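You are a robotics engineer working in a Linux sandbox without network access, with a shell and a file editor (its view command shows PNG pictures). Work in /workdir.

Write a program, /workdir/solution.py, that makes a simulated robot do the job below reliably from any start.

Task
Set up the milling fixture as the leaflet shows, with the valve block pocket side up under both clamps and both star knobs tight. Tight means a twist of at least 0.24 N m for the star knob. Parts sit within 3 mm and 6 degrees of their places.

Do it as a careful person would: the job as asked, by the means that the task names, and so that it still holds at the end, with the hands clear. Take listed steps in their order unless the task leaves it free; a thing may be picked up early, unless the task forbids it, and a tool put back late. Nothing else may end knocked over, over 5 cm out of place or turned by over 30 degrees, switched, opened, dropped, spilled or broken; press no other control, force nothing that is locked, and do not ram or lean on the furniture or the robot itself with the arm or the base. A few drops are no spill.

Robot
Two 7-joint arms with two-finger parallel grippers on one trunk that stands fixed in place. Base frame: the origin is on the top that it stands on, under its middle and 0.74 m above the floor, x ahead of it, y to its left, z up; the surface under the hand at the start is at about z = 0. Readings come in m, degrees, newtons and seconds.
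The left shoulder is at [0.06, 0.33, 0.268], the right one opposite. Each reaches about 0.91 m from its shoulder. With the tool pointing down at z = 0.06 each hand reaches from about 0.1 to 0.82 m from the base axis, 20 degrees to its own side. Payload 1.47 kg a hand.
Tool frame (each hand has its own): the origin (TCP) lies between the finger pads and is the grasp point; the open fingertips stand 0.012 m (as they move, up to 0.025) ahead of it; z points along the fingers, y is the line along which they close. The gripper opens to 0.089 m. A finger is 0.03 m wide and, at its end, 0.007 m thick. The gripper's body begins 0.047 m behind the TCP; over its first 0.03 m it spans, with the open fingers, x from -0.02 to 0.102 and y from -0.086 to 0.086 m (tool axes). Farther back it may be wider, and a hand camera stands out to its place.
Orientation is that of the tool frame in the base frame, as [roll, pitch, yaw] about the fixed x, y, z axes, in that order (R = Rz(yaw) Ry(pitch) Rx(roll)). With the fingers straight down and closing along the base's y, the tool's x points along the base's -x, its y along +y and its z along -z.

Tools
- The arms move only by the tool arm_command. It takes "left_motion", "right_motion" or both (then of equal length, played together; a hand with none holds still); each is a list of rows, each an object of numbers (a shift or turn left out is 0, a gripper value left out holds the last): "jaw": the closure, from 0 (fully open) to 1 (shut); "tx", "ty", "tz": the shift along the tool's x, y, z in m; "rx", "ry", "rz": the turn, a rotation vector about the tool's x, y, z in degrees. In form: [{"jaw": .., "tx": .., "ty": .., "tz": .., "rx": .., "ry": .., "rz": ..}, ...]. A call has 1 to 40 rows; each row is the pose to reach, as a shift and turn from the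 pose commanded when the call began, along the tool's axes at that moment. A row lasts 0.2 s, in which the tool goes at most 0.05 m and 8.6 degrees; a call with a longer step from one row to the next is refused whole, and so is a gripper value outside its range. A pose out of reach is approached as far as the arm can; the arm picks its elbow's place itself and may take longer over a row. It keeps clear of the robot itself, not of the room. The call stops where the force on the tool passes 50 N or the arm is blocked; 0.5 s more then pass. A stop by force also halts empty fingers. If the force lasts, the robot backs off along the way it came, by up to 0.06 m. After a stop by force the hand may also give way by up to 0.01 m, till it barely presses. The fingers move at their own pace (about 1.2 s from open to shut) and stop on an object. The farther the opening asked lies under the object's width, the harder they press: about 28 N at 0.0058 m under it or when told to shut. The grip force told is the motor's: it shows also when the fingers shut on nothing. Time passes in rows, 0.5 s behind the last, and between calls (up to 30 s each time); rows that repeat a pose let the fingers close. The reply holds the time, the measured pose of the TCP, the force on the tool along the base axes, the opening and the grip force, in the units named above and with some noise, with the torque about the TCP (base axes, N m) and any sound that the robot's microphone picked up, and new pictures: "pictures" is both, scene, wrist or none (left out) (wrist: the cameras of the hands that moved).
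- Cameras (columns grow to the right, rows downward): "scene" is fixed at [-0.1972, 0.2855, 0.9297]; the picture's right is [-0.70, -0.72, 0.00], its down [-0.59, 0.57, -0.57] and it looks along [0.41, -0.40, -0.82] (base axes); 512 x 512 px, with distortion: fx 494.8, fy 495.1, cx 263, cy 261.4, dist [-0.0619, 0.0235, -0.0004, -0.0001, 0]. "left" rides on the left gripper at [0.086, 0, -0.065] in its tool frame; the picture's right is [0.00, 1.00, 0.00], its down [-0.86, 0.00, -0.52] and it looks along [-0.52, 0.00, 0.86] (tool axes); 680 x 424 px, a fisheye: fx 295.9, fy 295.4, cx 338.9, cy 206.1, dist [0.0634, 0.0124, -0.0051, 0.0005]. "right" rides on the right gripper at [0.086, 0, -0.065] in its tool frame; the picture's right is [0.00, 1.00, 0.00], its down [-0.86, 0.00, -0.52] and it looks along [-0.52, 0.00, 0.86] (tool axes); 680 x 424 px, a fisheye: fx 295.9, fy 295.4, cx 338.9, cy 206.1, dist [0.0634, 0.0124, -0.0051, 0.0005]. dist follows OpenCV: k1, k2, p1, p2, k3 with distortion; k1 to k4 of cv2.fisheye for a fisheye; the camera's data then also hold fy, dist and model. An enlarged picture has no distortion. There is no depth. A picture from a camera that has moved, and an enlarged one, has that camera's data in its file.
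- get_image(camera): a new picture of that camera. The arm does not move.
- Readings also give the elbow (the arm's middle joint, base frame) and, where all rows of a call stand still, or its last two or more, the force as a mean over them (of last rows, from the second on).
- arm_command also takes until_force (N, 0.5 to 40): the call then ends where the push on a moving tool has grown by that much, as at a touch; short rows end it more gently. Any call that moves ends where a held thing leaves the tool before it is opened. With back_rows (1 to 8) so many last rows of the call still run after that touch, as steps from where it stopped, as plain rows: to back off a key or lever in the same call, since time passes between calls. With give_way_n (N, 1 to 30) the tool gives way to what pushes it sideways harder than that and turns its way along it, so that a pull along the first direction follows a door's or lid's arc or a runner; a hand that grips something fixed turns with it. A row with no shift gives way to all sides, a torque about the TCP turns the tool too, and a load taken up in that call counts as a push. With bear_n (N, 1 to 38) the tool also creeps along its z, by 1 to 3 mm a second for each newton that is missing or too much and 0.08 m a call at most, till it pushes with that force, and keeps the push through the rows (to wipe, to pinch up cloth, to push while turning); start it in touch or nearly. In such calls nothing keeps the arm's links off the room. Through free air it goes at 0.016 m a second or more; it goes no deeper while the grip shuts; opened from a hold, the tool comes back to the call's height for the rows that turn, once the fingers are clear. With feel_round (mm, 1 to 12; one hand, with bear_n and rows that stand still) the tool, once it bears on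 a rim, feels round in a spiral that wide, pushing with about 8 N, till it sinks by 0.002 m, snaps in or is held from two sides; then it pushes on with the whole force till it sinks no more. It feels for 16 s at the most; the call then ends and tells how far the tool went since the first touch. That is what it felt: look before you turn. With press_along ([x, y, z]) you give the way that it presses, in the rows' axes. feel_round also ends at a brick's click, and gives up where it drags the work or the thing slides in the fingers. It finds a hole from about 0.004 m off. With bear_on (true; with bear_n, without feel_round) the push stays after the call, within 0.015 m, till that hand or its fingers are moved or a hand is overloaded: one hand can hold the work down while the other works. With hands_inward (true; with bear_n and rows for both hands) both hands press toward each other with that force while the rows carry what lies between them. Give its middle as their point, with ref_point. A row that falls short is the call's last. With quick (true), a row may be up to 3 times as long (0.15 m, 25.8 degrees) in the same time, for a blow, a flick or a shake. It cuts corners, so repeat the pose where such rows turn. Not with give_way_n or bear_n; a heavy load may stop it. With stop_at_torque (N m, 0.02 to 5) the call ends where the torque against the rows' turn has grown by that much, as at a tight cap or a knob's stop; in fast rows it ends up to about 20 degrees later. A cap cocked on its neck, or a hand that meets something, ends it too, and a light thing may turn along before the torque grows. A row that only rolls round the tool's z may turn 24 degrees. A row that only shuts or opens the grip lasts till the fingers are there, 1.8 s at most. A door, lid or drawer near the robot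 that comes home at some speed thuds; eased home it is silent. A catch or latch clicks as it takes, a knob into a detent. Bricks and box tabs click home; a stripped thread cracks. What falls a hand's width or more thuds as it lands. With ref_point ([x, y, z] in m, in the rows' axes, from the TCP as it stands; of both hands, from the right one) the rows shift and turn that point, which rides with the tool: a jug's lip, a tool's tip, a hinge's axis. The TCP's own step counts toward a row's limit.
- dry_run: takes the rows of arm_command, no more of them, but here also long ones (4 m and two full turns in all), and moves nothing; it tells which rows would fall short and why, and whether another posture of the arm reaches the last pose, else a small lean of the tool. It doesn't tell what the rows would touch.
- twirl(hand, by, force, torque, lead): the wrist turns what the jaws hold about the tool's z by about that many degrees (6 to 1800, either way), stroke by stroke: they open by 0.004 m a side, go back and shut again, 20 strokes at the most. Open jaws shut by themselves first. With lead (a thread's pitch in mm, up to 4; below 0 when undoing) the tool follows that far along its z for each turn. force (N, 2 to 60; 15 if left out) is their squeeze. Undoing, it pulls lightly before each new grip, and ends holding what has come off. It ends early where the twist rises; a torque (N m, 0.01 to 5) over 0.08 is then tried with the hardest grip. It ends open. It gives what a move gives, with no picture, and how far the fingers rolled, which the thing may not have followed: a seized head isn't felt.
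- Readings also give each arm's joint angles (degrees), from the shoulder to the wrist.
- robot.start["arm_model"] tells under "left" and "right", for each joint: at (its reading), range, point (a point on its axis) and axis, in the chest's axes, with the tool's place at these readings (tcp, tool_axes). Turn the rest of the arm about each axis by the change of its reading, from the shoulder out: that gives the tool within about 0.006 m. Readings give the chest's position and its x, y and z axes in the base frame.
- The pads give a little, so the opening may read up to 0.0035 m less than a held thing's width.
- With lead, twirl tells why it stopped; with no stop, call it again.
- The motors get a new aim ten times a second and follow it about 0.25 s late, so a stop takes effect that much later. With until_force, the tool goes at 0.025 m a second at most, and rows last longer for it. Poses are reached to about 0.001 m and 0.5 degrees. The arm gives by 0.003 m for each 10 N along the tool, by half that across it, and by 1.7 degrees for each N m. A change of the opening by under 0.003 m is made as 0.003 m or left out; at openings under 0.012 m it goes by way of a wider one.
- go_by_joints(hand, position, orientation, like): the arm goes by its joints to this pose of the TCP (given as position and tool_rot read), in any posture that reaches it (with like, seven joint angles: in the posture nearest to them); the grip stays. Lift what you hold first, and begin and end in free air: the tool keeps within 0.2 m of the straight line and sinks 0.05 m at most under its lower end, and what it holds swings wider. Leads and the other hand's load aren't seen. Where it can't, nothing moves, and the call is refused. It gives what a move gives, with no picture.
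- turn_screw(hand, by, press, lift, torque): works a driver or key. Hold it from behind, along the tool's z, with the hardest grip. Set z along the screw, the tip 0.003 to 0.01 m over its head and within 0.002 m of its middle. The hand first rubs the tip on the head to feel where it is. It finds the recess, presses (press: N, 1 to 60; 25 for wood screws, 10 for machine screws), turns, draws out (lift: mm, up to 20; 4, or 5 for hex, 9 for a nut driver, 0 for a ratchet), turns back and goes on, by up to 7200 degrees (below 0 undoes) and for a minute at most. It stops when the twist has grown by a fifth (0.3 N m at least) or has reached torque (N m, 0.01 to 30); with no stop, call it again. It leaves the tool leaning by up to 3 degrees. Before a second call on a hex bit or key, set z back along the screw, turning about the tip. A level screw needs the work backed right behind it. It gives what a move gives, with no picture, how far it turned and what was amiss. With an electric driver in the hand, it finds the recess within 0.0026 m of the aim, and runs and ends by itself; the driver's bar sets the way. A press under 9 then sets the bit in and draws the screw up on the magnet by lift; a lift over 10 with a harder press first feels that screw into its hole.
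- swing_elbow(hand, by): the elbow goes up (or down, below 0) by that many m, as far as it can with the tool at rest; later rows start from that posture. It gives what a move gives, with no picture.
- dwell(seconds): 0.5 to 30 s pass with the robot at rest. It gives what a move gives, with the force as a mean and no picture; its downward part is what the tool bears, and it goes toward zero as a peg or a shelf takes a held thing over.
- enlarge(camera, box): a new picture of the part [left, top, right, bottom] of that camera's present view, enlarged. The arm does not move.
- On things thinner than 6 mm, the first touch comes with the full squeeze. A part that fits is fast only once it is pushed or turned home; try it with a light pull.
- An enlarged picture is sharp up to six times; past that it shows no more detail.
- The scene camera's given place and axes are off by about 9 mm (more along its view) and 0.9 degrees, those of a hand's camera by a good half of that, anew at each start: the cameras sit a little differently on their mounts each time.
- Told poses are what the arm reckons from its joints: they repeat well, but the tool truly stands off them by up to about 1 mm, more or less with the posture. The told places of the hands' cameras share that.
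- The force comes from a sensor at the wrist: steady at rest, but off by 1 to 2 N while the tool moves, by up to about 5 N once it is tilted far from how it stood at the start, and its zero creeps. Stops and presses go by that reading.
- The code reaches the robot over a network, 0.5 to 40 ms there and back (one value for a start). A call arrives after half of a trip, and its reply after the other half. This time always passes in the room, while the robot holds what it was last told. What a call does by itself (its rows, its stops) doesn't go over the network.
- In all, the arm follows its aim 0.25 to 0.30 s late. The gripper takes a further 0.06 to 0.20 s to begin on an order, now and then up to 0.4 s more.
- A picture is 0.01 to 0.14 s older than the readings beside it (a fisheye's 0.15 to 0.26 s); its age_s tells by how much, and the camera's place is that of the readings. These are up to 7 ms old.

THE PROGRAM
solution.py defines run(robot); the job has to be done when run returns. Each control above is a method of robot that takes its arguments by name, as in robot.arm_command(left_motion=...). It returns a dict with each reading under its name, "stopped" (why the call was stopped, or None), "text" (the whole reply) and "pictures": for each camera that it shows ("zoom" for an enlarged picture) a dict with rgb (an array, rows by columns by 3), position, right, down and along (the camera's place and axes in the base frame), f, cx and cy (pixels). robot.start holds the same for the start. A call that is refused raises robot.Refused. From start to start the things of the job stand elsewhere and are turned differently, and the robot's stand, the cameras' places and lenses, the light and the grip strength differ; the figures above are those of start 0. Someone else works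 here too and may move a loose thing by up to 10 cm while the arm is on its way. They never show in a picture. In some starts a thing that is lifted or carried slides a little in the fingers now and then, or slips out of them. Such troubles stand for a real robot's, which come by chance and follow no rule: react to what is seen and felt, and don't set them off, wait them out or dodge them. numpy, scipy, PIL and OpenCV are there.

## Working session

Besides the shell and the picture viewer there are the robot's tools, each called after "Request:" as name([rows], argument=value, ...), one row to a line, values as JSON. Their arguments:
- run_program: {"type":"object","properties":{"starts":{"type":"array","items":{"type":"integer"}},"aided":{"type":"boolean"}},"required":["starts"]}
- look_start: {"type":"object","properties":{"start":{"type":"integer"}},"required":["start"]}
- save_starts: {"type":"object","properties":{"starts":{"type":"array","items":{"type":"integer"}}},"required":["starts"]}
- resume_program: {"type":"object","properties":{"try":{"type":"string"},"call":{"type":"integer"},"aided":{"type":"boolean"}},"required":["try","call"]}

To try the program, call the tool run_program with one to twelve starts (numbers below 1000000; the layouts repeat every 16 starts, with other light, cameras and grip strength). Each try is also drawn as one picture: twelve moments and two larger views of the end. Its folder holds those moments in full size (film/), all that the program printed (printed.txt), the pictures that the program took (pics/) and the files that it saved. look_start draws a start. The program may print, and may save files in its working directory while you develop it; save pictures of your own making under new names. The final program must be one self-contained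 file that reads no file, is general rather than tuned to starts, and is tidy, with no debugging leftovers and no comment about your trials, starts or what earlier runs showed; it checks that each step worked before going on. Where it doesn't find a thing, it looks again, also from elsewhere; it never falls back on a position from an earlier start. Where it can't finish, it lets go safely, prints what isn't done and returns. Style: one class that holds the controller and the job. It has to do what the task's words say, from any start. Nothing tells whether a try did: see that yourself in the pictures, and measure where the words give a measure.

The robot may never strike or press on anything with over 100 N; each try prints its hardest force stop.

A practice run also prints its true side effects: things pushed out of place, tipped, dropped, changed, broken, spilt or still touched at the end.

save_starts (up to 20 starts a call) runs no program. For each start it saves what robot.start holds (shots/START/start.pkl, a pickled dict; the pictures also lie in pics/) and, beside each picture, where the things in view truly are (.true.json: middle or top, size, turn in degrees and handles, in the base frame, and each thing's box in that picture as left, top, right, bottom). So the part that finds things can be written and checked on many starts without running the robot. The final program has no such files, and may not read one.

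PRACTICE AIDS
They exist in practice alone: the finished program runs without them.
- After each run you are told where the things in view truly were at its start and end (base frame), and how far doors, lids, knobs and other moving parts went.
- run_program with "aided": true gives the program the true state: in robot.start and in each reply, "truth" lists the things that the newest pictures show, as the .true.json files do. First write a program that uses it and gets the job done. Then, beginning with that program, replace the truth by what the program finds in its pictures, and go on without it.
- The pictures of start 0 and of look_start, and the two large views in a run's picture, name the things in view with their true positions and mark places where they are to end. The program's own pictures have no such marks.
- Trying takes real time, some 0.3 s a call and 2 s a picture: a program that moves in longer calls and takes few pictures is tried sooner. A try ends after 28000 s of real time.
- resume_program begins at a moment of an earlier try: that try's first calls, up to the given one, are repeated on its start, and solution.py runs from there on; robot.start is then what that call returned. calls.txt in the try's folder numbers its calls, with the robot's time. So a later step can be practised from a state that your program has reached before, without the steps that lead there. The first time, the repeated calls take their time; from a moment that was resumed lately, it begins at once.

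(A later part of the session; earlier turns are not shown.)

View /workdir/tmp/m0.png

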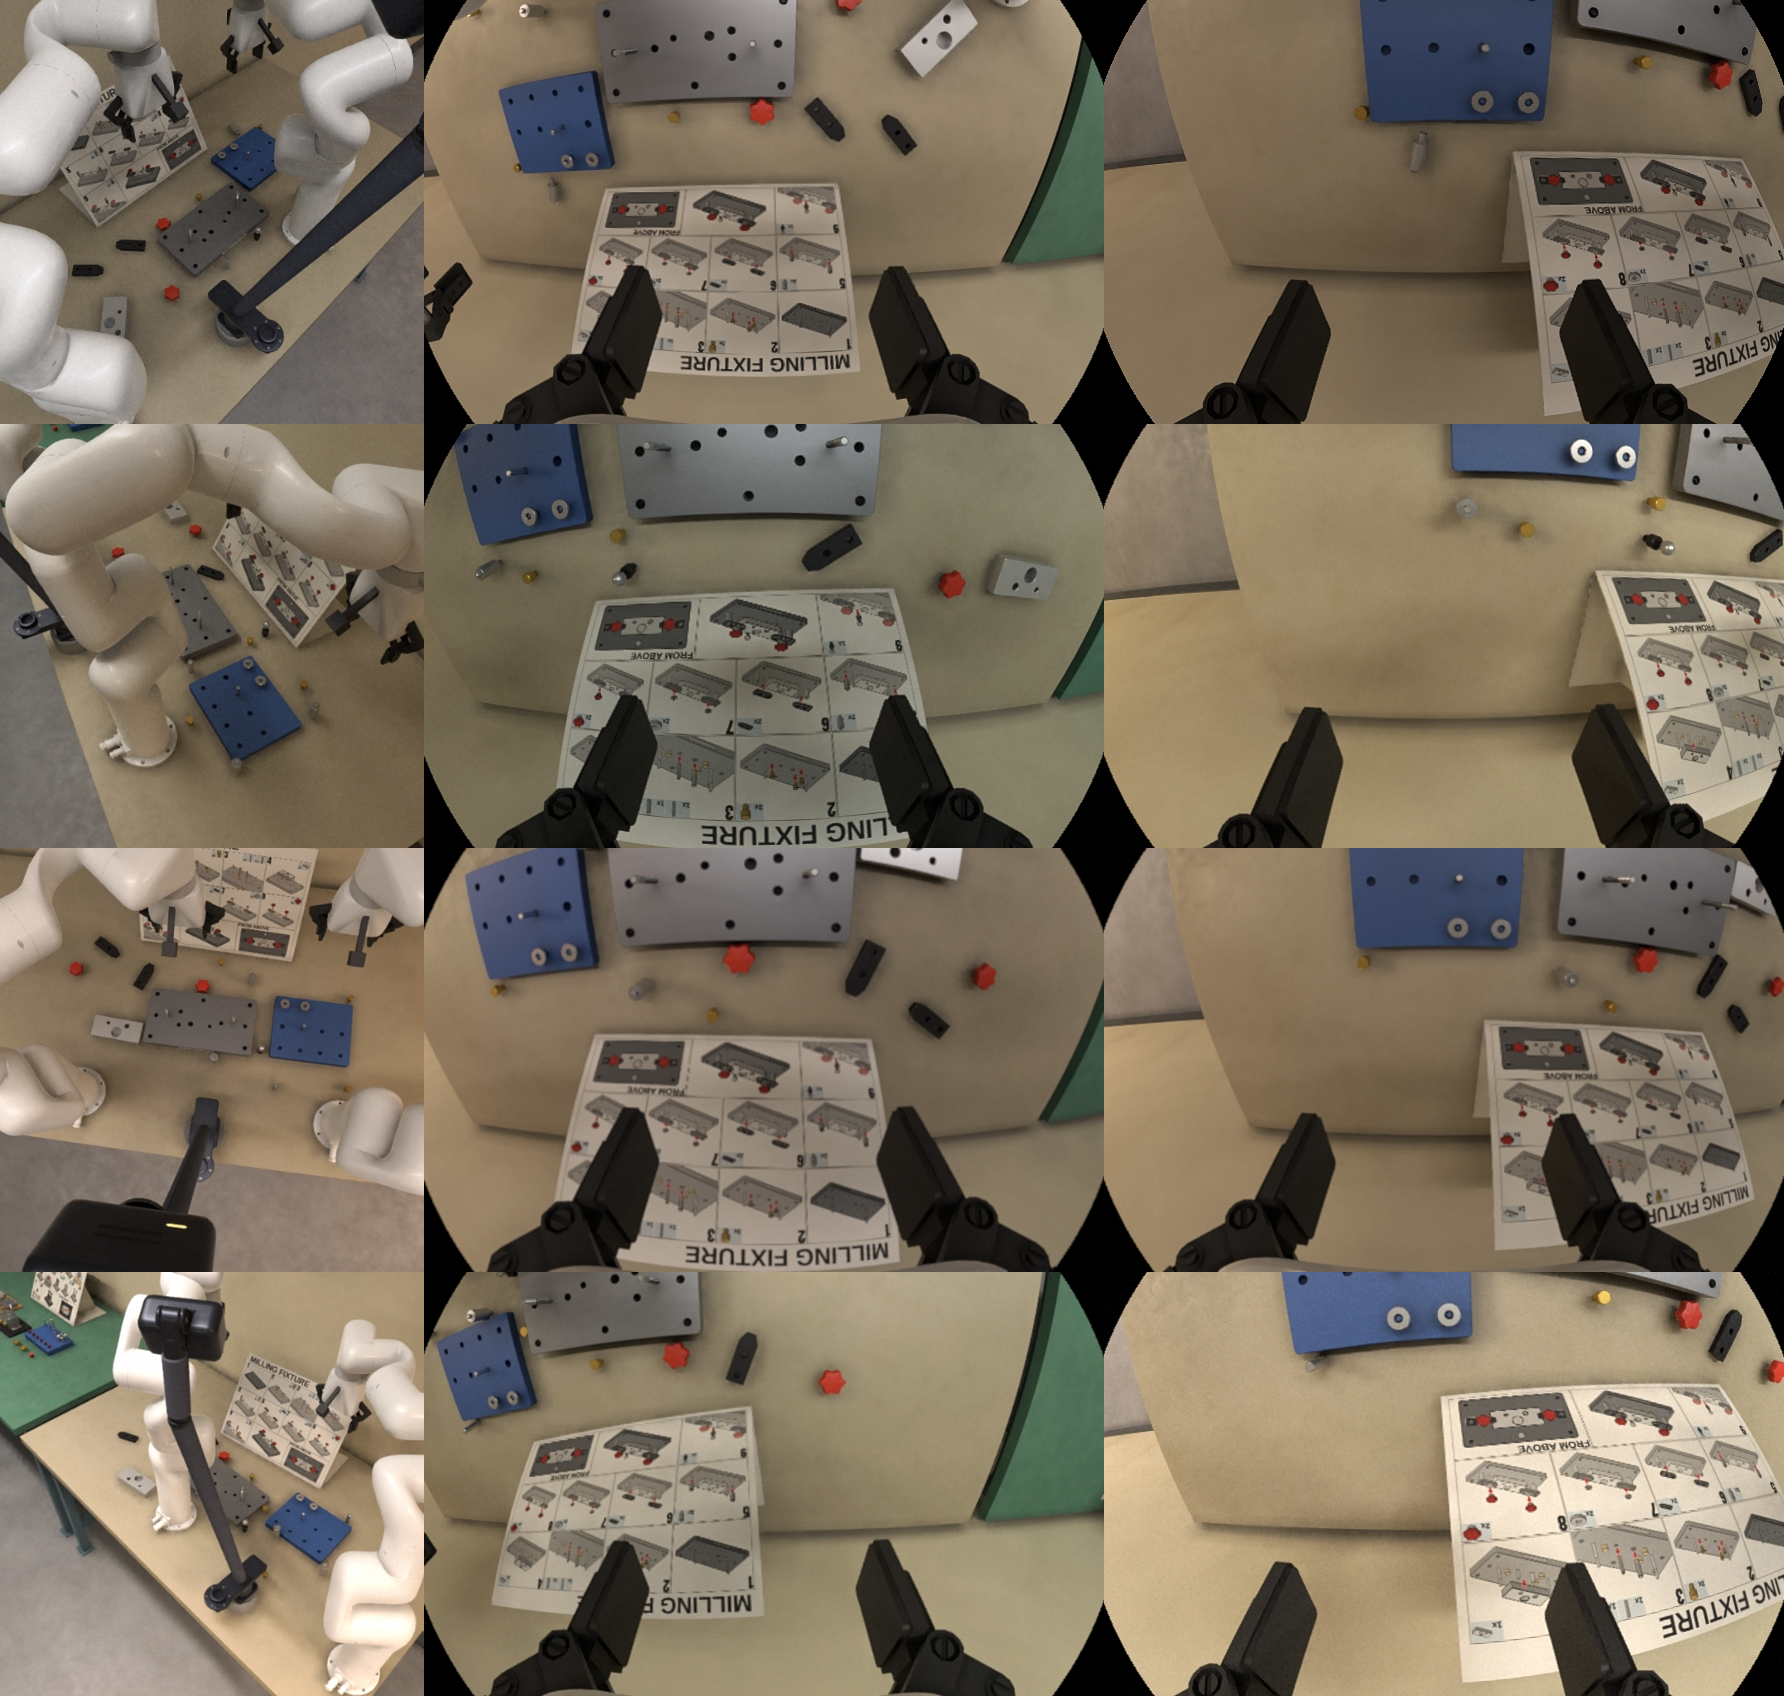

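```bash
cd /workdir; awk '/^==/{print} /tilt/{print}' tmp/all.txt; echo; grep -n " 90 \| 180 " tmp/all.txt | grep -v "^.*==" | awk '{print}' | head -40; echo; grep -c . tmp/all.txt; sed -n '110,300p' tmp/all.txt | sed -E 's/\] \[[0-9., ]+\]/]/; s/ \[-?0\.[0-9]+, 0\.[0-9]+\] *$//' | cut -c1-70
cat > solution.py <<'E'
import numpy as np, cv2
def run(robot):
    print([m for m in dir(robot) if not m.startswith('_')])
    def sv(r,n):
        p=r['pictures']['zoom']; print(n,p['rgb'].shape,{k:v for k,v in p.items() if k!='rgb'})
    r=robot.arm_command(left_motion=[{'tx':-0.0,'tz':-0.0}],pictures='wrist')
    print(r['text']); print(r.keys())
    for i,b in enumerate([[170,170,430,380],[175,178,275,240],[255,178,355,240],[330,178,430,240]]):
        sv(robot.enlarge(camera='left',box=b),i)
E
```

```text
== 0 [0.3161, -0.0515, 0.3862] [0.4121, -0.4318, 0.3047] [-0.1972  0.2855  0.9297]
== 1 [0.39, -0.0338, 0.2968] [0.4432, -0.4625, 0.282] [ 0.0081 -0.727   0.8281]
== 2 [0.3814, 0.0888, 0.3152] [0.3992, -0.2347, 0.3288] [-0.0345 -0.0441  1.0797]
== 3 [0.368, 0.5138, 0.3813] [0.4553, 0.0839, 0.3051] [-0.4618 -0.3806  1.1143]
== 4 [0.3183, -0.035, 0.386] [0.0683, -0.7305, 0.3528] [-0.4262 -0.6897  0.8109]
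== 5 [0.394, 0.2424, 0.3128] [0.3729, -0.1194, 0.349] [-0.2049 -0.2741  0.9054]
== 6 [0.4623, 0.0022, 0.3228] [0.4596, -0.4251, 0.3231] [ 0.0442 -0.8506  0.6687]
== 7 [0.3865, -0.0638, 0.3248] [0.0683, -0.7304, 0.2837] [ 0.0981 -1.1694  0.5072]
== 8 [0.4618, -0.0196, 0.3128] [0.365, -0.4161, 0.3611] [ 0.0762 -0.0462  1.0663]
== 9 [0.3817, 0.0874, 0.2896] [0.379, -0.2654, 0.3457] [-0.1254 -0.5153  0.8615]
== 10 [0.3689, 0.529, 0.3411] [0.3913, 0.013, 0.3824] [-0.0776 -0.2976  0.9398]
== 11 [0.3904, -0.0207, 0.3658] [0.347, -0.5388, 0.3368] [-0.1646 -0.0716  1.0735]
== 12 [0.3181, -0.04, 0.3709] [0.3647, -0.4657, 0.3693] [-0.0082 -0.9711  0.6974]
== 13 [0.4628, -0.0119, 0.2971] [0.423, -0.4605, 0.2778] [ 0.0527 -0.9871  0.6657]
== 14 [0.3807, 0.2637, 0.34] [0.3849, -0.072, 0.3001] [-0.0916  0.0115  0.7772]
== 15 [0.3844, 0.0747, 0.3036] [0.3682, -0.2806, 0.3324] [-0.1379 -0.467   0.8701]

4:    heel post [0.464, -0.465, 0.01] [0.02, 0.02, 0.056] -105.0 90 [-0.004, 0.024] 
80:    thick locating pin [0.061, -0.531, 0.006] [0.012, 0.012, 0.046] -82.0 90 [-0.001, 0.013] 
122:    heel post [0.326, -0.667, 0.01] [0.02, 0.02, 0.056] -7.0 90 [-0.004, 0.024] 
124:    rest button [0.171, -0.325, 0.013] [0.016, 0.016, 0.025] 179.0 180 [0.0, 0.025] 
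207:    heel post [0.325, -0.308, 0.01] [0.02, 0.02, 0.056] 87.0 90 [-0.003, 0.023] 
208:    heel post [0.402, -0.545, 0.01] [0.02, 0.02, 0.056] 56.0 90 [-0.004, 0.024] 
240:    heel post [0.221, -0.271, 0.01] [0.02, 0.02, 0.056] 175.0 90 [-0.004, 0.024] 
245:    rest button [0.297, -0.01, 0.008] [0.016, 0.016, 0.025] -179.0 90 [-0.002, 0.017] 

272
    star knob [0.32, 0.114, 0.014] -81.0 0
    star knob [0.353, 0.23, 0.014] -168.0 0
    strap clamp [0.297, 0.401, 0.006] -3.0 0
    strap clamp [0.397, -0.074, 0.006] 70.0 0
    thick locating pin [0.406, 0.018, 0.023] -164.0 0
    thick washer [0.438, -0.326, 0.032] -100.0 0
    thick washer [0.448, -0.274, 0.032] -100.0 0
    thin locating pin [0.381, -0.315, 0.029] -100.0 0
    tooling ball [0.277, -0.373, 0.027] 90.0 0
    valve block [0.116, 0.171, 0.012] 118.0 0
== 7 [0.3865, -0.0638, 0.3248] [0.0683, -0.7304, 0.2837] [ 0.0981 -1.1
    heel post [0.136, -0.469, 0.028] 119.0 0
    heel post [0.326, -0.667, 0.01] -7.0 90
    leaflet [0.595, -0.301, 0.133] -89.0 0
    rest button [0.171, -0.325, 0.013] 179.0 180
    rest button [0.186, -0.623, 0.013] 85.0 0
    rest button [0.466, -0.346, 0.013] -46.0 0
    star knob [0.158, -0.16, 0.014] 94.0 0
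    star knob [0.305, -0.089, 0.014] -131.0 0
    strap clamp [0.149, -0.242, 0.006] 93.0 0
    strap clamp [0.361, 0.187, 0.006] -22.0 0
    thick locating pin [0.113, -0.568, 0.023] -118.0 0
    thick washer [0.367, -0.435, 0.032] -81.0 0
    thick washer [0.375, -0.486, 0.032] -81.0 0
    thin locating pin [0.318, -0.495, 0.029] -81.0 0
    tooling ball [0.362, -0.683, 0.027] 18.0 0
    valve block [0.144, -0.007, 0.012] -41.0 0
== 8 [0.4618, -0.0196, 0.3128] [0.365, -0.4161, 0.3611] [ 0.0762 -0.04
    heel post [0.431, -0.225, 0.028] -138.0 0
    heel post [0.459, -0.117, 0.028] 90.0 0
    leaflet [0.598, 0.008, 0.133] -86.0 0
    rest button [0.181, -0.409, 0.013] -72.0 0
    rest button [0.413, -0.367, 0.013] -160.0 0
    rest button [0.455, -0.308, 0.013] 39.0 0
    star knob [0.237, 0.319, 0.014] 117.0 0
    star knob [0.429, 0.039, 0.014] 23.0 0
    strap clamp [0.325, 0.169, 0.006] 14.0 0
    strap clamp [0.414, 0.236, 0.006] 91.0 0
    thick locating pin [0.405, -0.162, 0.023] 5.0 0
    thick washer [0.353, -0.314, 0.032] -90.0 0
    thick washer [0.353, -0.262, 0.032] -90.0 0
    thin locating pin [0.295, -0.314, 0.029] -90.0 0
    tooling ball [0.417, -0.288, 0.027] 17.0 0
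    valve block [0.166, 0.182, 0.012] 179.0 0
== 9 [0.3817, 0.0874, 0.2896] [0.379, -0.2654, 0.3457] [-0.1254 -0.515
    heel post [0.398, -0.294, 0.028] 10.0 0
    heel post [0.425, -0.356, 0.028] 162.0 0
    leaflet [0.586, 0.044, 0.133] -98.0 0
    rest button [0.135, -0.217, 0.013] 113.0 0
    rest button [0.144, 0.057, 0.013] 45.0 0
    rest button [0.435, -0.211, 0.013] 137.0 0
    star knob [0.388, 0.216, 0.014] -2.0 0
    star knob [0.402, -0.07, 0.014] -71.0 0
    strap clamp [0.242, 0.153, 0.006] -135.0 0
    strap clamp [0.419, 0.072, 0.006] 97.0 0
    thick locating pin [0.431, -0.178, 0.023] 88.0 0
    thick washer [0.336, -0.27, 0.032] -88.0 0
    thick washer [0.338, -0.322, 0.032] -88.0 0
    thin locating pin [0.28, -0.323, 0.029] -88.0 0
    tooling ball [0.181, -0.262, 0.027] -107.0 0
    valve block [0.244, 0.331, 0.012] -12.0 0
== 10 [0.3689, 0.529, 0.3411] [-0.0776 -0.2976  0.9398]
    heel post [0.221, -0.208, 0.028] -97.0 0
    heel post [0.4, 0.067, 0.028] 106.0 0
    leaflet [0.597, 0.182, 0.133] -91.0 0
    rest button [0.155, 0.1, 0.013] 10.0 0
    rest button [0.163, 0.151, 0.013] 62.0 0
    rest button [0.427, 0.211, 0.013] -21.0 0
    star knob [0.178, 0.331, 0.014] -103.0 0
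    star knob [0.424, 0.326, 0.014] -10.0 0
    strap clamp [0.386, 0.501, 0.006] 16.0 0
    strap clamp [0.396, 0.598, 0.006] -72.0 0
    thick locating pin [0.466, 0.223, 0.023] -80.0 0
    thick washer [0.27, -0.03, 0.032] -90.0 0
    thick washer [0.27, 0.022, 0.032] -90.0 0
    thin locating pin [0.212, -0.03, 0.029] -90.0 0
    tooling ball [0.446, -0.024, 0.027] -67.0 0
    valve block [0.145, 0.533, 0.012] 45.0 0
== 11 [0.3904, -0.0207, 0.3658] [0.347, -0.5388, 0.3368] [-0.1646 -0.0
    heel post [0.097, -0.421, 0.028] -101.0 0
    heel post [0.339, -0.271, 0.028] 176.0 0
    leaflet [0.541, -0.06, 0.133] -91.0 0
    rest button [0.138, -0.405, 0.013] 95.0 0
    rest button [0.354, -0.221, 0.013] -68.0 0
    rest button [0.405, -0.124, 0.013] -101.0 0
    star knob [0.38, 0.103, 0.014] 153.0 0
    star knob [0.467, 0.244, 0.014] -151.0 0
    strap clamp [0.109, -0.032, 0.006] -113.0 0
    strap clamp [0.253, 0.088, 0.006] -1.0 0
    thick locating pin [0.147, -0.227, 0.023] 99.0 0
    thick washer [0.347, -0.392, 0.032] -99.0 0
    thick washer [0.355, -0.341, 0.032] -99.0 0
    thin locating pin [0.289, -0.383, 0.029] -99.0 0
    tooling ball [0.133, -0.139, 0.027] -176.0 0
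    valve block [0.139, 0.158, 0.012] 86.0 0
== 12 [0.3181, -0.04, 0.3709] [0.3647, -0.4657, 0.3693] [-0.0082 -0.97
    fixture parts holder [0.291, -0.419, 0.017] -95.0 0
    heel post [0.325, -0.308, 0.01] 87.0 90
    heel post [0.402, -0.545, 0.01] 56.0 90
    rest button [0.17, -0.302, 0.013] 30.0 0
    rest button [0.247, -0.578, 0.013] 8.0 0
    rest button [0.406, -0.416, 0.013] -6.0 0
    star knob [0.31, 0.091, 0.014] -89.0 0
    star knob [0.591, 0.075, 0.014] -9.0 0
    strap clamp [0.126, 0.014, 0.006] 40.0 0
    strap clamp [0.418, -0.097, 0.006] -23.0 0
    thick locating pin [0.124, -0.461, 0.023] -48.0 0
    thick washer [0.351, -0.397, 0.032] -95.0 0
    thick washer [0.355, -0.346, 0.032] -95.0 0
    thin locating pin [0.293, -0.393, 0.029] -95.0 0
    tooling ball [0.347, -0.561, 0.027] 152.0 0
    valve block [0.075, 0.149, 0.012] 90.0 0
== 13 [0.4628, -0.0119, 0.2971] [0.423, -0.4605, 0.2778] [ 0.0527 -0.9
    heel post [0.181, -0.24, 0.028] -134.0 0
    heel post [0.219, -0.567, 0.028] 132.0 0
    leaflet [0.58, -0.158, 0.133] -89.0 0
    rest button [0.155, -0.154, 0.013] 10.0 0
    rest button [0.176, -0.452, 0.013] 7.0 0
    rest button [0.452, -0.31, 0.013] 3.0 0
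    star knob [0.162, -0.105, 0.014] 108.0 0
    star knob [0.281, 0.197, 0.014] 35.0 0
    strap clamp [0.288, 0.067, 0.006] -138.0 0
    strap clamp [0.486, 0.19, 0.006] -174.0 0
    thick locating pin [0.422, -0.026, 0.023] -44.0 0
    thick washer [0.359, -0.317, 0.032] -89.0 0
    thick washer [0.36, -0.369, 0.032] -89.0 0
    thin locating pin [0.302, -0.37, 0.029] -89.0 0
    tooling ball [0.396, -0.474, 0.027] 81.0 0
    valve block [0.145, 0.135, 0.012] 157.0 0
== 14 [0.3807, 0.2637, 0.34] [0.3849, -0.072, 0.3001] [-0.0916  0.0115
    heel post [0.221, -0.271, 0.01] 175.0 90
    heel post [0.401, -0.086, 0.028] 2.0 0
    leaflet [0.539, 0.211, 0.133] -86.0 0
    rest button [0.157, -0.17, 0.013] -164.0 0
    rest button [0.194, -0.068, 0.013] 115.0 0
    rest button [0.297, -0.01, 0.008] -179.0 90
    star knob [0.063, 0.161, 0.014] 87.0 0
    star knob [0.359, 0.372, 0.014] 96.0 0
    strap clamp [0.376, 0.233, 0.006] -84.0 0
    strap clamp [0.552, 0.503, 0.006] 145.0 0
    thick locating pin [0.392, -0.01, 0.023] 15.0 0
    thick washer [0.353, -0.114, 0.032] -90.0 0
    thick washer [0.353, -0.062, 0.032] -90.0 0
    thin locating pin [0.295, -0.114, 0.029] -90.0 0
    tooling ball [0.4, 0.03, 0.027] -141.0 0
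    valve block [0.206, 0.402, 0.012] 166.0 0
== 15 [0.3844, 0.0747, 0.3036] [0.3682, -0.2806, 0.3324] [-0.1379 -0.4
    heel post [0.373, -0.165, 0.028] 31.0 0
    heel post [0.432, -0.187, 0.028] -148.0 0
    leaflet [0.586, 0.035, 0.133] -93.0 0
    rest button [0.139, -0.258, 0.013] -62.0 0
    rest button [0.366, 0.004, 0.013] 31.0 0
    rest button [0.391, -0.408, 0.013] 179.0 0
    star knob [0.359, 0.372, 0.014] 48.0 0
    star knob [0.432, 0.248, 0.014] -142.0 0
    strap clamp [0.066, 0.194, 0.006] 126.0 0
    strap clamp [0.178, 0.117, 0.006] 172.0 0
    thick locating pin [0.394, -0.267, 0.023] -143.0 0
    thick washer [0.323, -0.229, 0.032] -83.0 0
    thick washer [0.329, -0.28, 0.032] -83.0 0
    thin locating pin [0.272, -0.287, 0.029] -83.0 0
    tooling ball [0.163, -0.15, 0.027] -68.0 0
    valve block [0.275, 0.22, 0.012] -94.0 0
```

Request:
run_program(starts=[0], aided=true)

```text
start 0: the program ran to its end; ended at 1 s after 5 calls; force stops 0; side effects: none; picture: runs/003_start0/film.png
truly, at the start (base frame, m): rest button middle [0.334, -0.189, 0.013], turned 49.0 degrees; rest button middle [0.107, -0.552, 0.013], turned 30.0 degrees; rest button middle [0.407, -0.529, 0.013], turned -77.0 degrees; thick locating pin middle [0.124, -0.093, 0.023], turned -91.0 degrees; thin locating pin middle [0.336, -0.391, 0.029], turned -89.0 degrees; tooling ball middle [0.131, -0.21, 0.027], turned 47.0 degrees; valve block middle [0.196, 0.205, 0.012], turned -41.0 degrees; heel post middle [0.464, -0.465, 0.01], turned -105.0 degrees; strap clamp middle [0.344, 0.045, 0.006], turned -136.0 degrees; thick washer middle [0.394, -0.338, 0.032], turned -89.0 degrees; heel post middle [0.143, -0.401, 0.028], turned -108.0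 degrees; strap clamp middle [0.36, 0.168, 0.006], turned 47.0 degrees; thick washer middle [0.394, -0.39, 0.032], turned -89.0 degrees; star knob middle [0.328, -0.055, 0.014], turned 31.0 degrees; star knob middle [0.161, 0.059, 0.014], turned -13.0 degrees; fixture parts holder middle [0.336, -0.417, 0.017], turned -89.0 degrees
truly, at the end (base frame, m): rest button middle [0.334, -0.189, 0.013], turned 49.0 degrees; rest button middle [0.107, -0.552, 0.013], turned 30.0 degrees; rest button middle [0.407, -0.529, 0.013], turned -77.0 degrees; thick locating pin middle [0.124, -0.093, 0.023], turned -91.0 degrees; thin locating pin middle [0.336, -0.391, 0.029], turned -89.0 degrees; tooling ball middle [0.131, -0.21, 0.027], turned 47.0 degrees; valve block middle [0.196, 0.205, 0.012], turned -41.0 degrees; heel post middle [0.464, -0.465, 0.01], turned -105.0 degrees; strap clamp middle [0.344, 0.045, 0.006], turned -136.0 degrees; thick washer middle [0.394, -0.338, 0.032], turned -89.0 degrees; heel post middle [0.143, -0.401, 0.028], turned -108.0 degrees; strap clamp middle [0.36, 0.168, 0.006], turned 47.0 degrees; thick washer middle [0.394, -0.39, 0.032], turned -89.0 degrees; star knob middle [0.328, -0.055, 0.014], turned 31.0 degrees; star knob middle [0.161, 0.059, 0.014], turned -13.0 degrees; fixture parts holder middle [0.336, -0.417, 0.017], turned -89.0 degrees
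['Refused', 'start']
clock: 1.3
left_position: [0.3161, -0.0515, 0.3862]
left_tool_rot: [180.0, 0.0, -180.0]
left_wrist_force: [0.0, -0.1, 0.0]
left_mean force: [-0.01, -0.05, 0.01]
left_torque: [0.02, 0.0, 0.0]
left_finger_gap: 0.089
left_grip_force: 0.0
left_joint angles: [51.7, -2.5, 4.2, 93.8, 0.2, 88.8, -124.0]
left_elbow: [0.0809, 0.2971, 0.563]
right_position: [0.4121, -0.4318, 0.3047]
right_tool_rot: [179.9, -0.1, 179.9]
right_wrist_force: [0.1, 0.0, 0.1]
right_mean force: [0.0, -0.02, 0.03]
right_torque: [0.0, 0.01, 0.0]
right_finger_gap: 0.089
right_grip_force: 0.0
right_joint angles: [-61.6, -28.3, 36.4, 125.3, 16.8, 78.8, 148.1]
right_elbow: [0.0392, -0.225, 0.546]
left joints allow a turn about the tool's z of: [50.0, -300.0]
chest position: [-0.0001, -0.0001, 0.2681]
chest axes: [[1.0, 0.0, 0.0], [0.0, 1.0, 0.0], [0.0, 0.0, 1.0]]
dict_keys(['stopped', 'text', 'clock', 'left_position', 'left_tool_rot', 'left_wrist_force', 'left_mean force', 'left_torque', 'left_finger_gap', 'left_grip_force', 'left_joint angles', 'left_elbow', 'right_position', 'right_tool_rot', 'right_wrist_force', 'right_mean force', 'right_torque', 'right_finger_gap', 'right_grip_force', 'right_joint angles', 'right_elbow', "left joints allow a turn about the tool's z of", 'chest position', 'chest axes', 'truth', 'pictures'])
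0 (680, 680, 3) {'position': array([ 0.2304, -0.0522,  0.4515]), 'right': array([-5.e-04,  1.e+00, -8.e-04]), 'down': array([0.8559, 0.0009, 0.5171]), 'along': array([ 5.171e-01, -4.000e-04, -8.559e-01]), 'f': 649.6, 'cx': 452.9, 'cy': 149.9, 'age_s': 0.194}
1 (680, 680, 3) {'position': array([ 0.2304, -0.0522,  0.4515]), 'right': array([-5.e-04,  1.e+00, -8.e-04]), 'down': array([0.8559, 0.0009, 0.5171]), 'along': array([ 5.171e-01, -4.000e-04, -8.559e-01]), 'f': 1753.5, 'cx': 1062.9, 'cy': 321.1, 'age_s': 0.224}
2 (680, 680, 3) {'position': array([ 0.2304, -0.0522,  0.4515]), 'right': array([-5.e-04,  1.e+00, -8.e-04]), 'down': array([0.8559, 0.0009, 0.5171]), 'along': array([ 5.171e-01, -4.000e-04, -8.559e-01]), 'f': 1969.0, 'cx': 572.5, 'cy': 320.1, 'age_s': 0.21}
3 (680, 680, 3) {'position': array([ 0.2304, -0.0522,  0.4515]), 'right': array([-5.e-04,  1.e+00, -8.e-04]), 'down': array([0.8559, 0.0009, 0.5171]), 'along': array([ 5.171e-01, -4.000e-04, -8.559e-01]), 'f': 1956.3, 'cx': 59.3, 'cy': 319.7, 'age_s': 0.197}
```

```bash
cd /workdir; ls -R runs/003_start0 | head -50; cat runs/003_start0/calls.txt; python3 -c "
import cv2,glob,numpy as np
f=sorted(glob.glob('runs/003_start0/pics/*zoom*.png'));print(f)
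im=[cv2.rotate(cv2.imread(x),cv2.ROTATE_180) for x in f]
cv2.imwrite('tmp/a.png',np.vstack([np.hstack(im[:2]),np.hstack(im[2:4])]))"
```

```text
runs/003_start0:
calls.txt
film
film.png
pics
printed.txt
solution.py

runs/003_start0/film:
00_0s.png
01_0s.png
02_0s.png
03_0s.png
04_0s.png
05_0s.png
06_1s.png
07_1s.png
08_1s.png
09_1s.png
10_1s.png
11_1s.png

runs/003_start0/pics:
000_left.json
000_left.png
000_right.json
000_right.png
000_scene.json
000_scene.png
001_left.json
001_left.png
002_zoom.json
002_zoom.png
003_zoom.json
003_zoom.png
004_zoom.json
004_zoom.png
005_zoom.json
005_zoom.png
1 1.3 s arm_command
2 1.4 s enlarge
3 1.4 s enlarge
4 1.4 s enlarge
5 1.4 s enlarge
['runs/003_start0/pics/002_zoom.png', 'runs/003_start0/pics/003_zoom.png', 'runs/003_start0/pics/004_zoom.png', 'runs/003_start0/pics/005_zoom.png']
```

View /workdir/tmp/a.png

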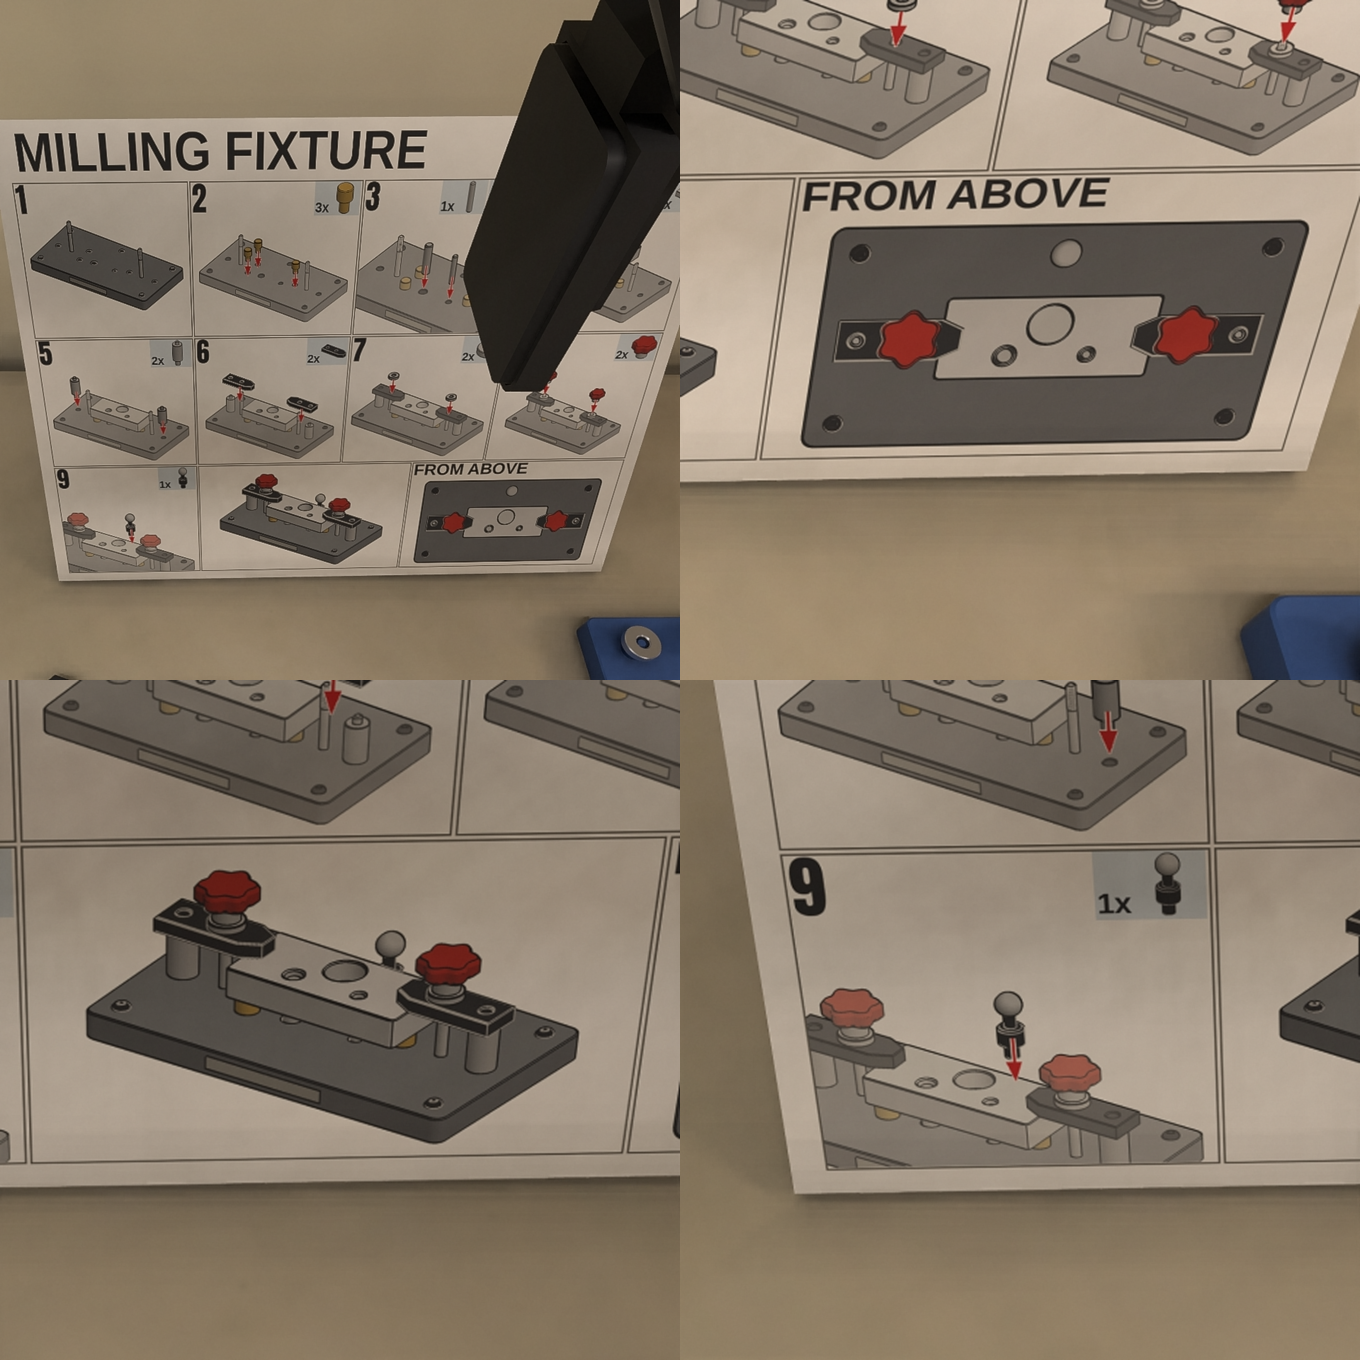

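```bash
cd /workdir; mkdir -p dev; cat > dev/lib.py <<'E'
import numpy as np, cv2, pickle
from scipy.spatial.transform import Rotation as Rot
def pose(r,h):
    return np.array(r[h+'_position'],float), Rot.from_euler('xyz',r[h+'_tool_rot'],degrees=True).as_matrix()
def down(yaw=0,pitch=0,roll=0):
    # yaw 0: tool x along base -x; pitch>0 tips the fingers toward the tool's -x (outward)
    R0=np.diag([-1.,1,-1])
    return Rot.from_euler('z',yaw,degrees=True).as_matrix()@R0@Rot.from_euler('y',-pitch,degrees=True).as_matrix()@Rot.from_euler('x',roll,degrees=True).as_matrix()
class D:
    def __init__(s,robot):
        s.robot=robot; s.r=robot.start; s.log=[]
    def rows(s,h,p,R,jaw=None,step=0.045,ang=8,hold=0):
        p0,R0=pose(s.r,h)
        if R is None: R=R0
        d=R0.T@(np.array(p)-p0); rv=Rot.from_matrix(R0.T@R).as_rotvec(degrees=True)
        n=int(max(1,np.ceil(np.linalg.norm(d)/step),np.ceil(np.linalg.norm(rv)/ang)))
        rows=[]
        for i in list(range(1,n+1))+[n]*hold:
            a=i/n; row=dict(zip(('tx','ty','tz','rx','ry','rz'),[float(x) for x in np.r_[d*a,rv*a]]))
            if jaw is not None: row['jaw']=jaw
            rows.append(row)
        return rows
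    def move(s,h,p,R=None,jaw=None,step=0.045,hold=0,**k):
        s.r=s.robot.arm_command(**{h+'_motion':s.rows(h,p,R,jaw,step,hold=hold)},**k)
        q,Q=pose(s.r,h)
        e=np.linalg.norm(q-p)
        if s.r['stopped'] or e>0.003: print('MOVE',h,np.round(p,3),'err',np.round(q-p,4),s.r['stopped'])
        return s.r
    def jaw(s,h,j):
        s.r=s.robot.arm_command(**{h+'_motion':[{'jaw':j}]}); return s.r
    def keep(s,r,cam,tag):
        p=dict(r['pictures'][cam]); p['tag']=tag
        p['read']={k:v for k,v in r.items() if k not in('pictures','text')}
        s.log.append(p); return p
    def pic(s,h,tag=''):
        r=s.robot.get_image(camera=h); s.last=r['pictures'][h]
        return s.keep(r,h,tag)
    def px(s,h,X):
        p,R=pose(s.r,h); c=s.robot.start['pictures'][h]
        C=p+R@np.array([0.086,0,-0.065]); A=R@np.array([[0,1,0],[-0.856,0,-0.517],[-0.517,0,0.856]]).T
        v=A.T@(np.array(X)-C); th=np.arctan2(np.hypot(v[0],v[1]),v[2]); k=c['dist']
        td=th*(1+k[0]*th**2+k[1]*th**4+k[2]*th**6+k[3]*th**8); n=np.hypot(v[0],v[1])+1e-12
        return np.array([c['cx']+c['f']*td*v[0]/n,c['cy']+c['fy']*td*v[1]/n])
    def zoom(s,h,X,half,tag=''):
        u=s.px(h,X) if len(X)==3 else np.array(X)
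        b=[int(max(0,u[0]-half)),int(max(0,u[1]-half)),int(min(680,u[0]+half)),int(min(424,u[1]+half))]
        r=s.robot.enlarge(camera=h,box=b); p=s.keep(r,'zoom',tag); p['box']=b; p['hand']=h; return p
    def save(s,n='log.pkl'):
        pickle.dump(s.log,open(n,'wb'))
E
cat > dev/e1.py <<'E'
def run(robot):
    d=D(robot); h='left'
    d.move(h,[0.33,-0.17,0.30],down(0,10),hold=2)
    d.pic(h)
    for X in ([0.60,-0.05,0.19],[0.60,-0.16,0.19],[0.60,-0.26,0.19],[0.55,-0.05,0.12],[0.55,-0.24,0.12]):
        d.zoom(h,X,60)
    # plate
    d.move(h,[0.30,-0.13,0.25],down(0,-25),hold=2)
    d.pic(h)
    d.zoom(h,[0.23,-0.13,0.02],150)
    d.zoom(h,[0.23,-0.07,0.02],70)
    d.zoom(h,[0.23,-0.19,0.02],70)
    d.save()
E
cat dev/lib.py dev/e1.py > solution.py
cat > dev/mont.py <<'E'
import cv2,glob,numpy as np,sys
def mont(ims,cols,out,w=None):
    if w: ims=[cv2.resize(i,(w,int(i.shape[0]*w/i.shape[1])),interpolation=cv2.INTER_AREA) for i in ims]
    H=max(i.shape[0] for i in ims);W=max(i.shape[1] for i in ims)
    rows=(len(ims)+cols-1)//cols
    M=np.zeros((H*rows,W*cols,3),np.uint8)
    for k,i in enumerate(ims): M[k//cols*H:k//cols*H+i.shape[0],k%cols*W:k%cols*W+i.shape[1]]=i
    cv2.imwrite(out,M)
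if __name__=='__main__':
    cols=int(sys.argv[1]); w=int(sys.argv[2]); f=sys.argv[3:]
    rot=False
    if f[0]=='rot': rot=True; f=f[1:]
    ims=[]
    for x in f:
        i=cv2.imread(x)
        if rot: i=cv2.rotate(i,cv2.ROTATE_180)
        cv2.putText(i,x.split('/')[-1][:-4],(4,18),0,0.6,(0,255,255),1); ims.append(i)
    mont(ims,cols,'/workdir/tmp/a.png',w)
E
```

```text
(no output)
```

Request:
run_program(starts=[0])

```text
start 0: the program ran to its end; ended at 4 s after 12 calls; force stops 0; side effects: none; picture: runs/004_start0/film.png
truly, at the start (base frame, m): rest button middle [0.334, -0.189, 0.013], turned 49.0 degrees; rest button middle [0.107, -0.552, 0.013], turned 30.0 degrees; rest button middle [0.407, -0.529, 0.013], turned -77.0 degrees; thick locating pin middle [0.124, -0.093, 0.023], turned -91.0 degrees; thin locating pin middle [0.336, -0.391, 0.029], turned -89.0 degrees; tooling ball middle [0.131, -0.21, 0.027], turned 47.0 degrees; valve block middle [0.196, 0.205, 0.012], turned -41.0 degrees; heel post middle [0.464, -0.465, 0.01], turned -105.0 degrees; strap clamp middle [0.344, 0.045, 0.006], turned -136.0 degrees; thick washer middle [0.394, -0.338, 0.032], turned -89.0 degrees; heel post middle [0.143, -0.401, 0.028], turned -108.0 degrees; strap clamp middle [0.36, 0.168, 0.006], turned 47.0 degrees; thick washer middle [0.394, -0.39, 0.032], turned -89.0 degrees; star knob middle [0.328, -0.055, 0.014], turned 31.0 degrees; star knob middle [0.161, 0.059, 0.014], turned -13.0 degrees; fixture parts holder middle [0.336, -0.417, 0.017], turned -89.0 degrees
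truly, at the end (base frame, m): rest button middle [0.334, -0.189, 0.013], turned 49.0 degrees; rest button middle [0.107, -0.552, 0.013], turned 30.0 degrees; rest button middle [0.407, -0.529, 0.013], turned -77.0 degrees; thick locating pin middle [0.124, -0.093, 0.023], turned -91.0 degrees; thin locating pin middle [0.336, -0.391, 0.029], turned -89.0 degrees; tooling ball middle [0.131, -0.21, 0.027], turned 47.0 degrees; valve block middle [0.196, 0.205, 0.012], turned -41.0 degrees; heel post middle [0.464, -0.465, 0.01], turned -105.0 degrees; strap clamp middle [0.344, 0.045, 0.006], turned -136.0 degrees; thick washer middle [0.394, -0.338, 0.032], turned -89.0 degrees; heel post middle [0.143, -0.401, 0.028], turned -108.0 degrees; strap clamp middle [0.36, 0.168, 0.006], turned 47.0 degrees; thick washer middle [0.394, -0.39, 0.032], turned -89.0 degrees; star knob middle [0.328, -0.055, 0.014], turned 31.0 degrees; star knob middle [0.161, 0.059, 0.014], turned -13.0 degrees; leaflet middle [0.554, -0.132, 0.133], turned -89.0 degrees
```

```bash
cd /workdir; ls runs/004_start0 runs/004_start0/pics | tr '\n' ' '; P=runs/004_start0/pics; python3 dev/mont.py 3 600 rot $P/*zoom.png
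```

```text
runs/004_start0: calls.txt film film.png log.pkl pics printed.txt solution.py  runs/004_start0/pics: 000_left.json 000_left.png 000_right.json 000_right.png 000_scene.json 000_scene.png 002_left.json 002_left.png 003_zoom.json 003_zoom.png 004_zoom.json 004_zoom.png 005_zoom.json 005_zoom.png 006_zoom.json 006_zoom.png 007_zoom.json 007_zoom.png 009_left.json 009_left.png 010_zoom.json 010_zoom.png 011_zoom.json 011_zoom.png 012_zoom.json 012_zoom.png 
```

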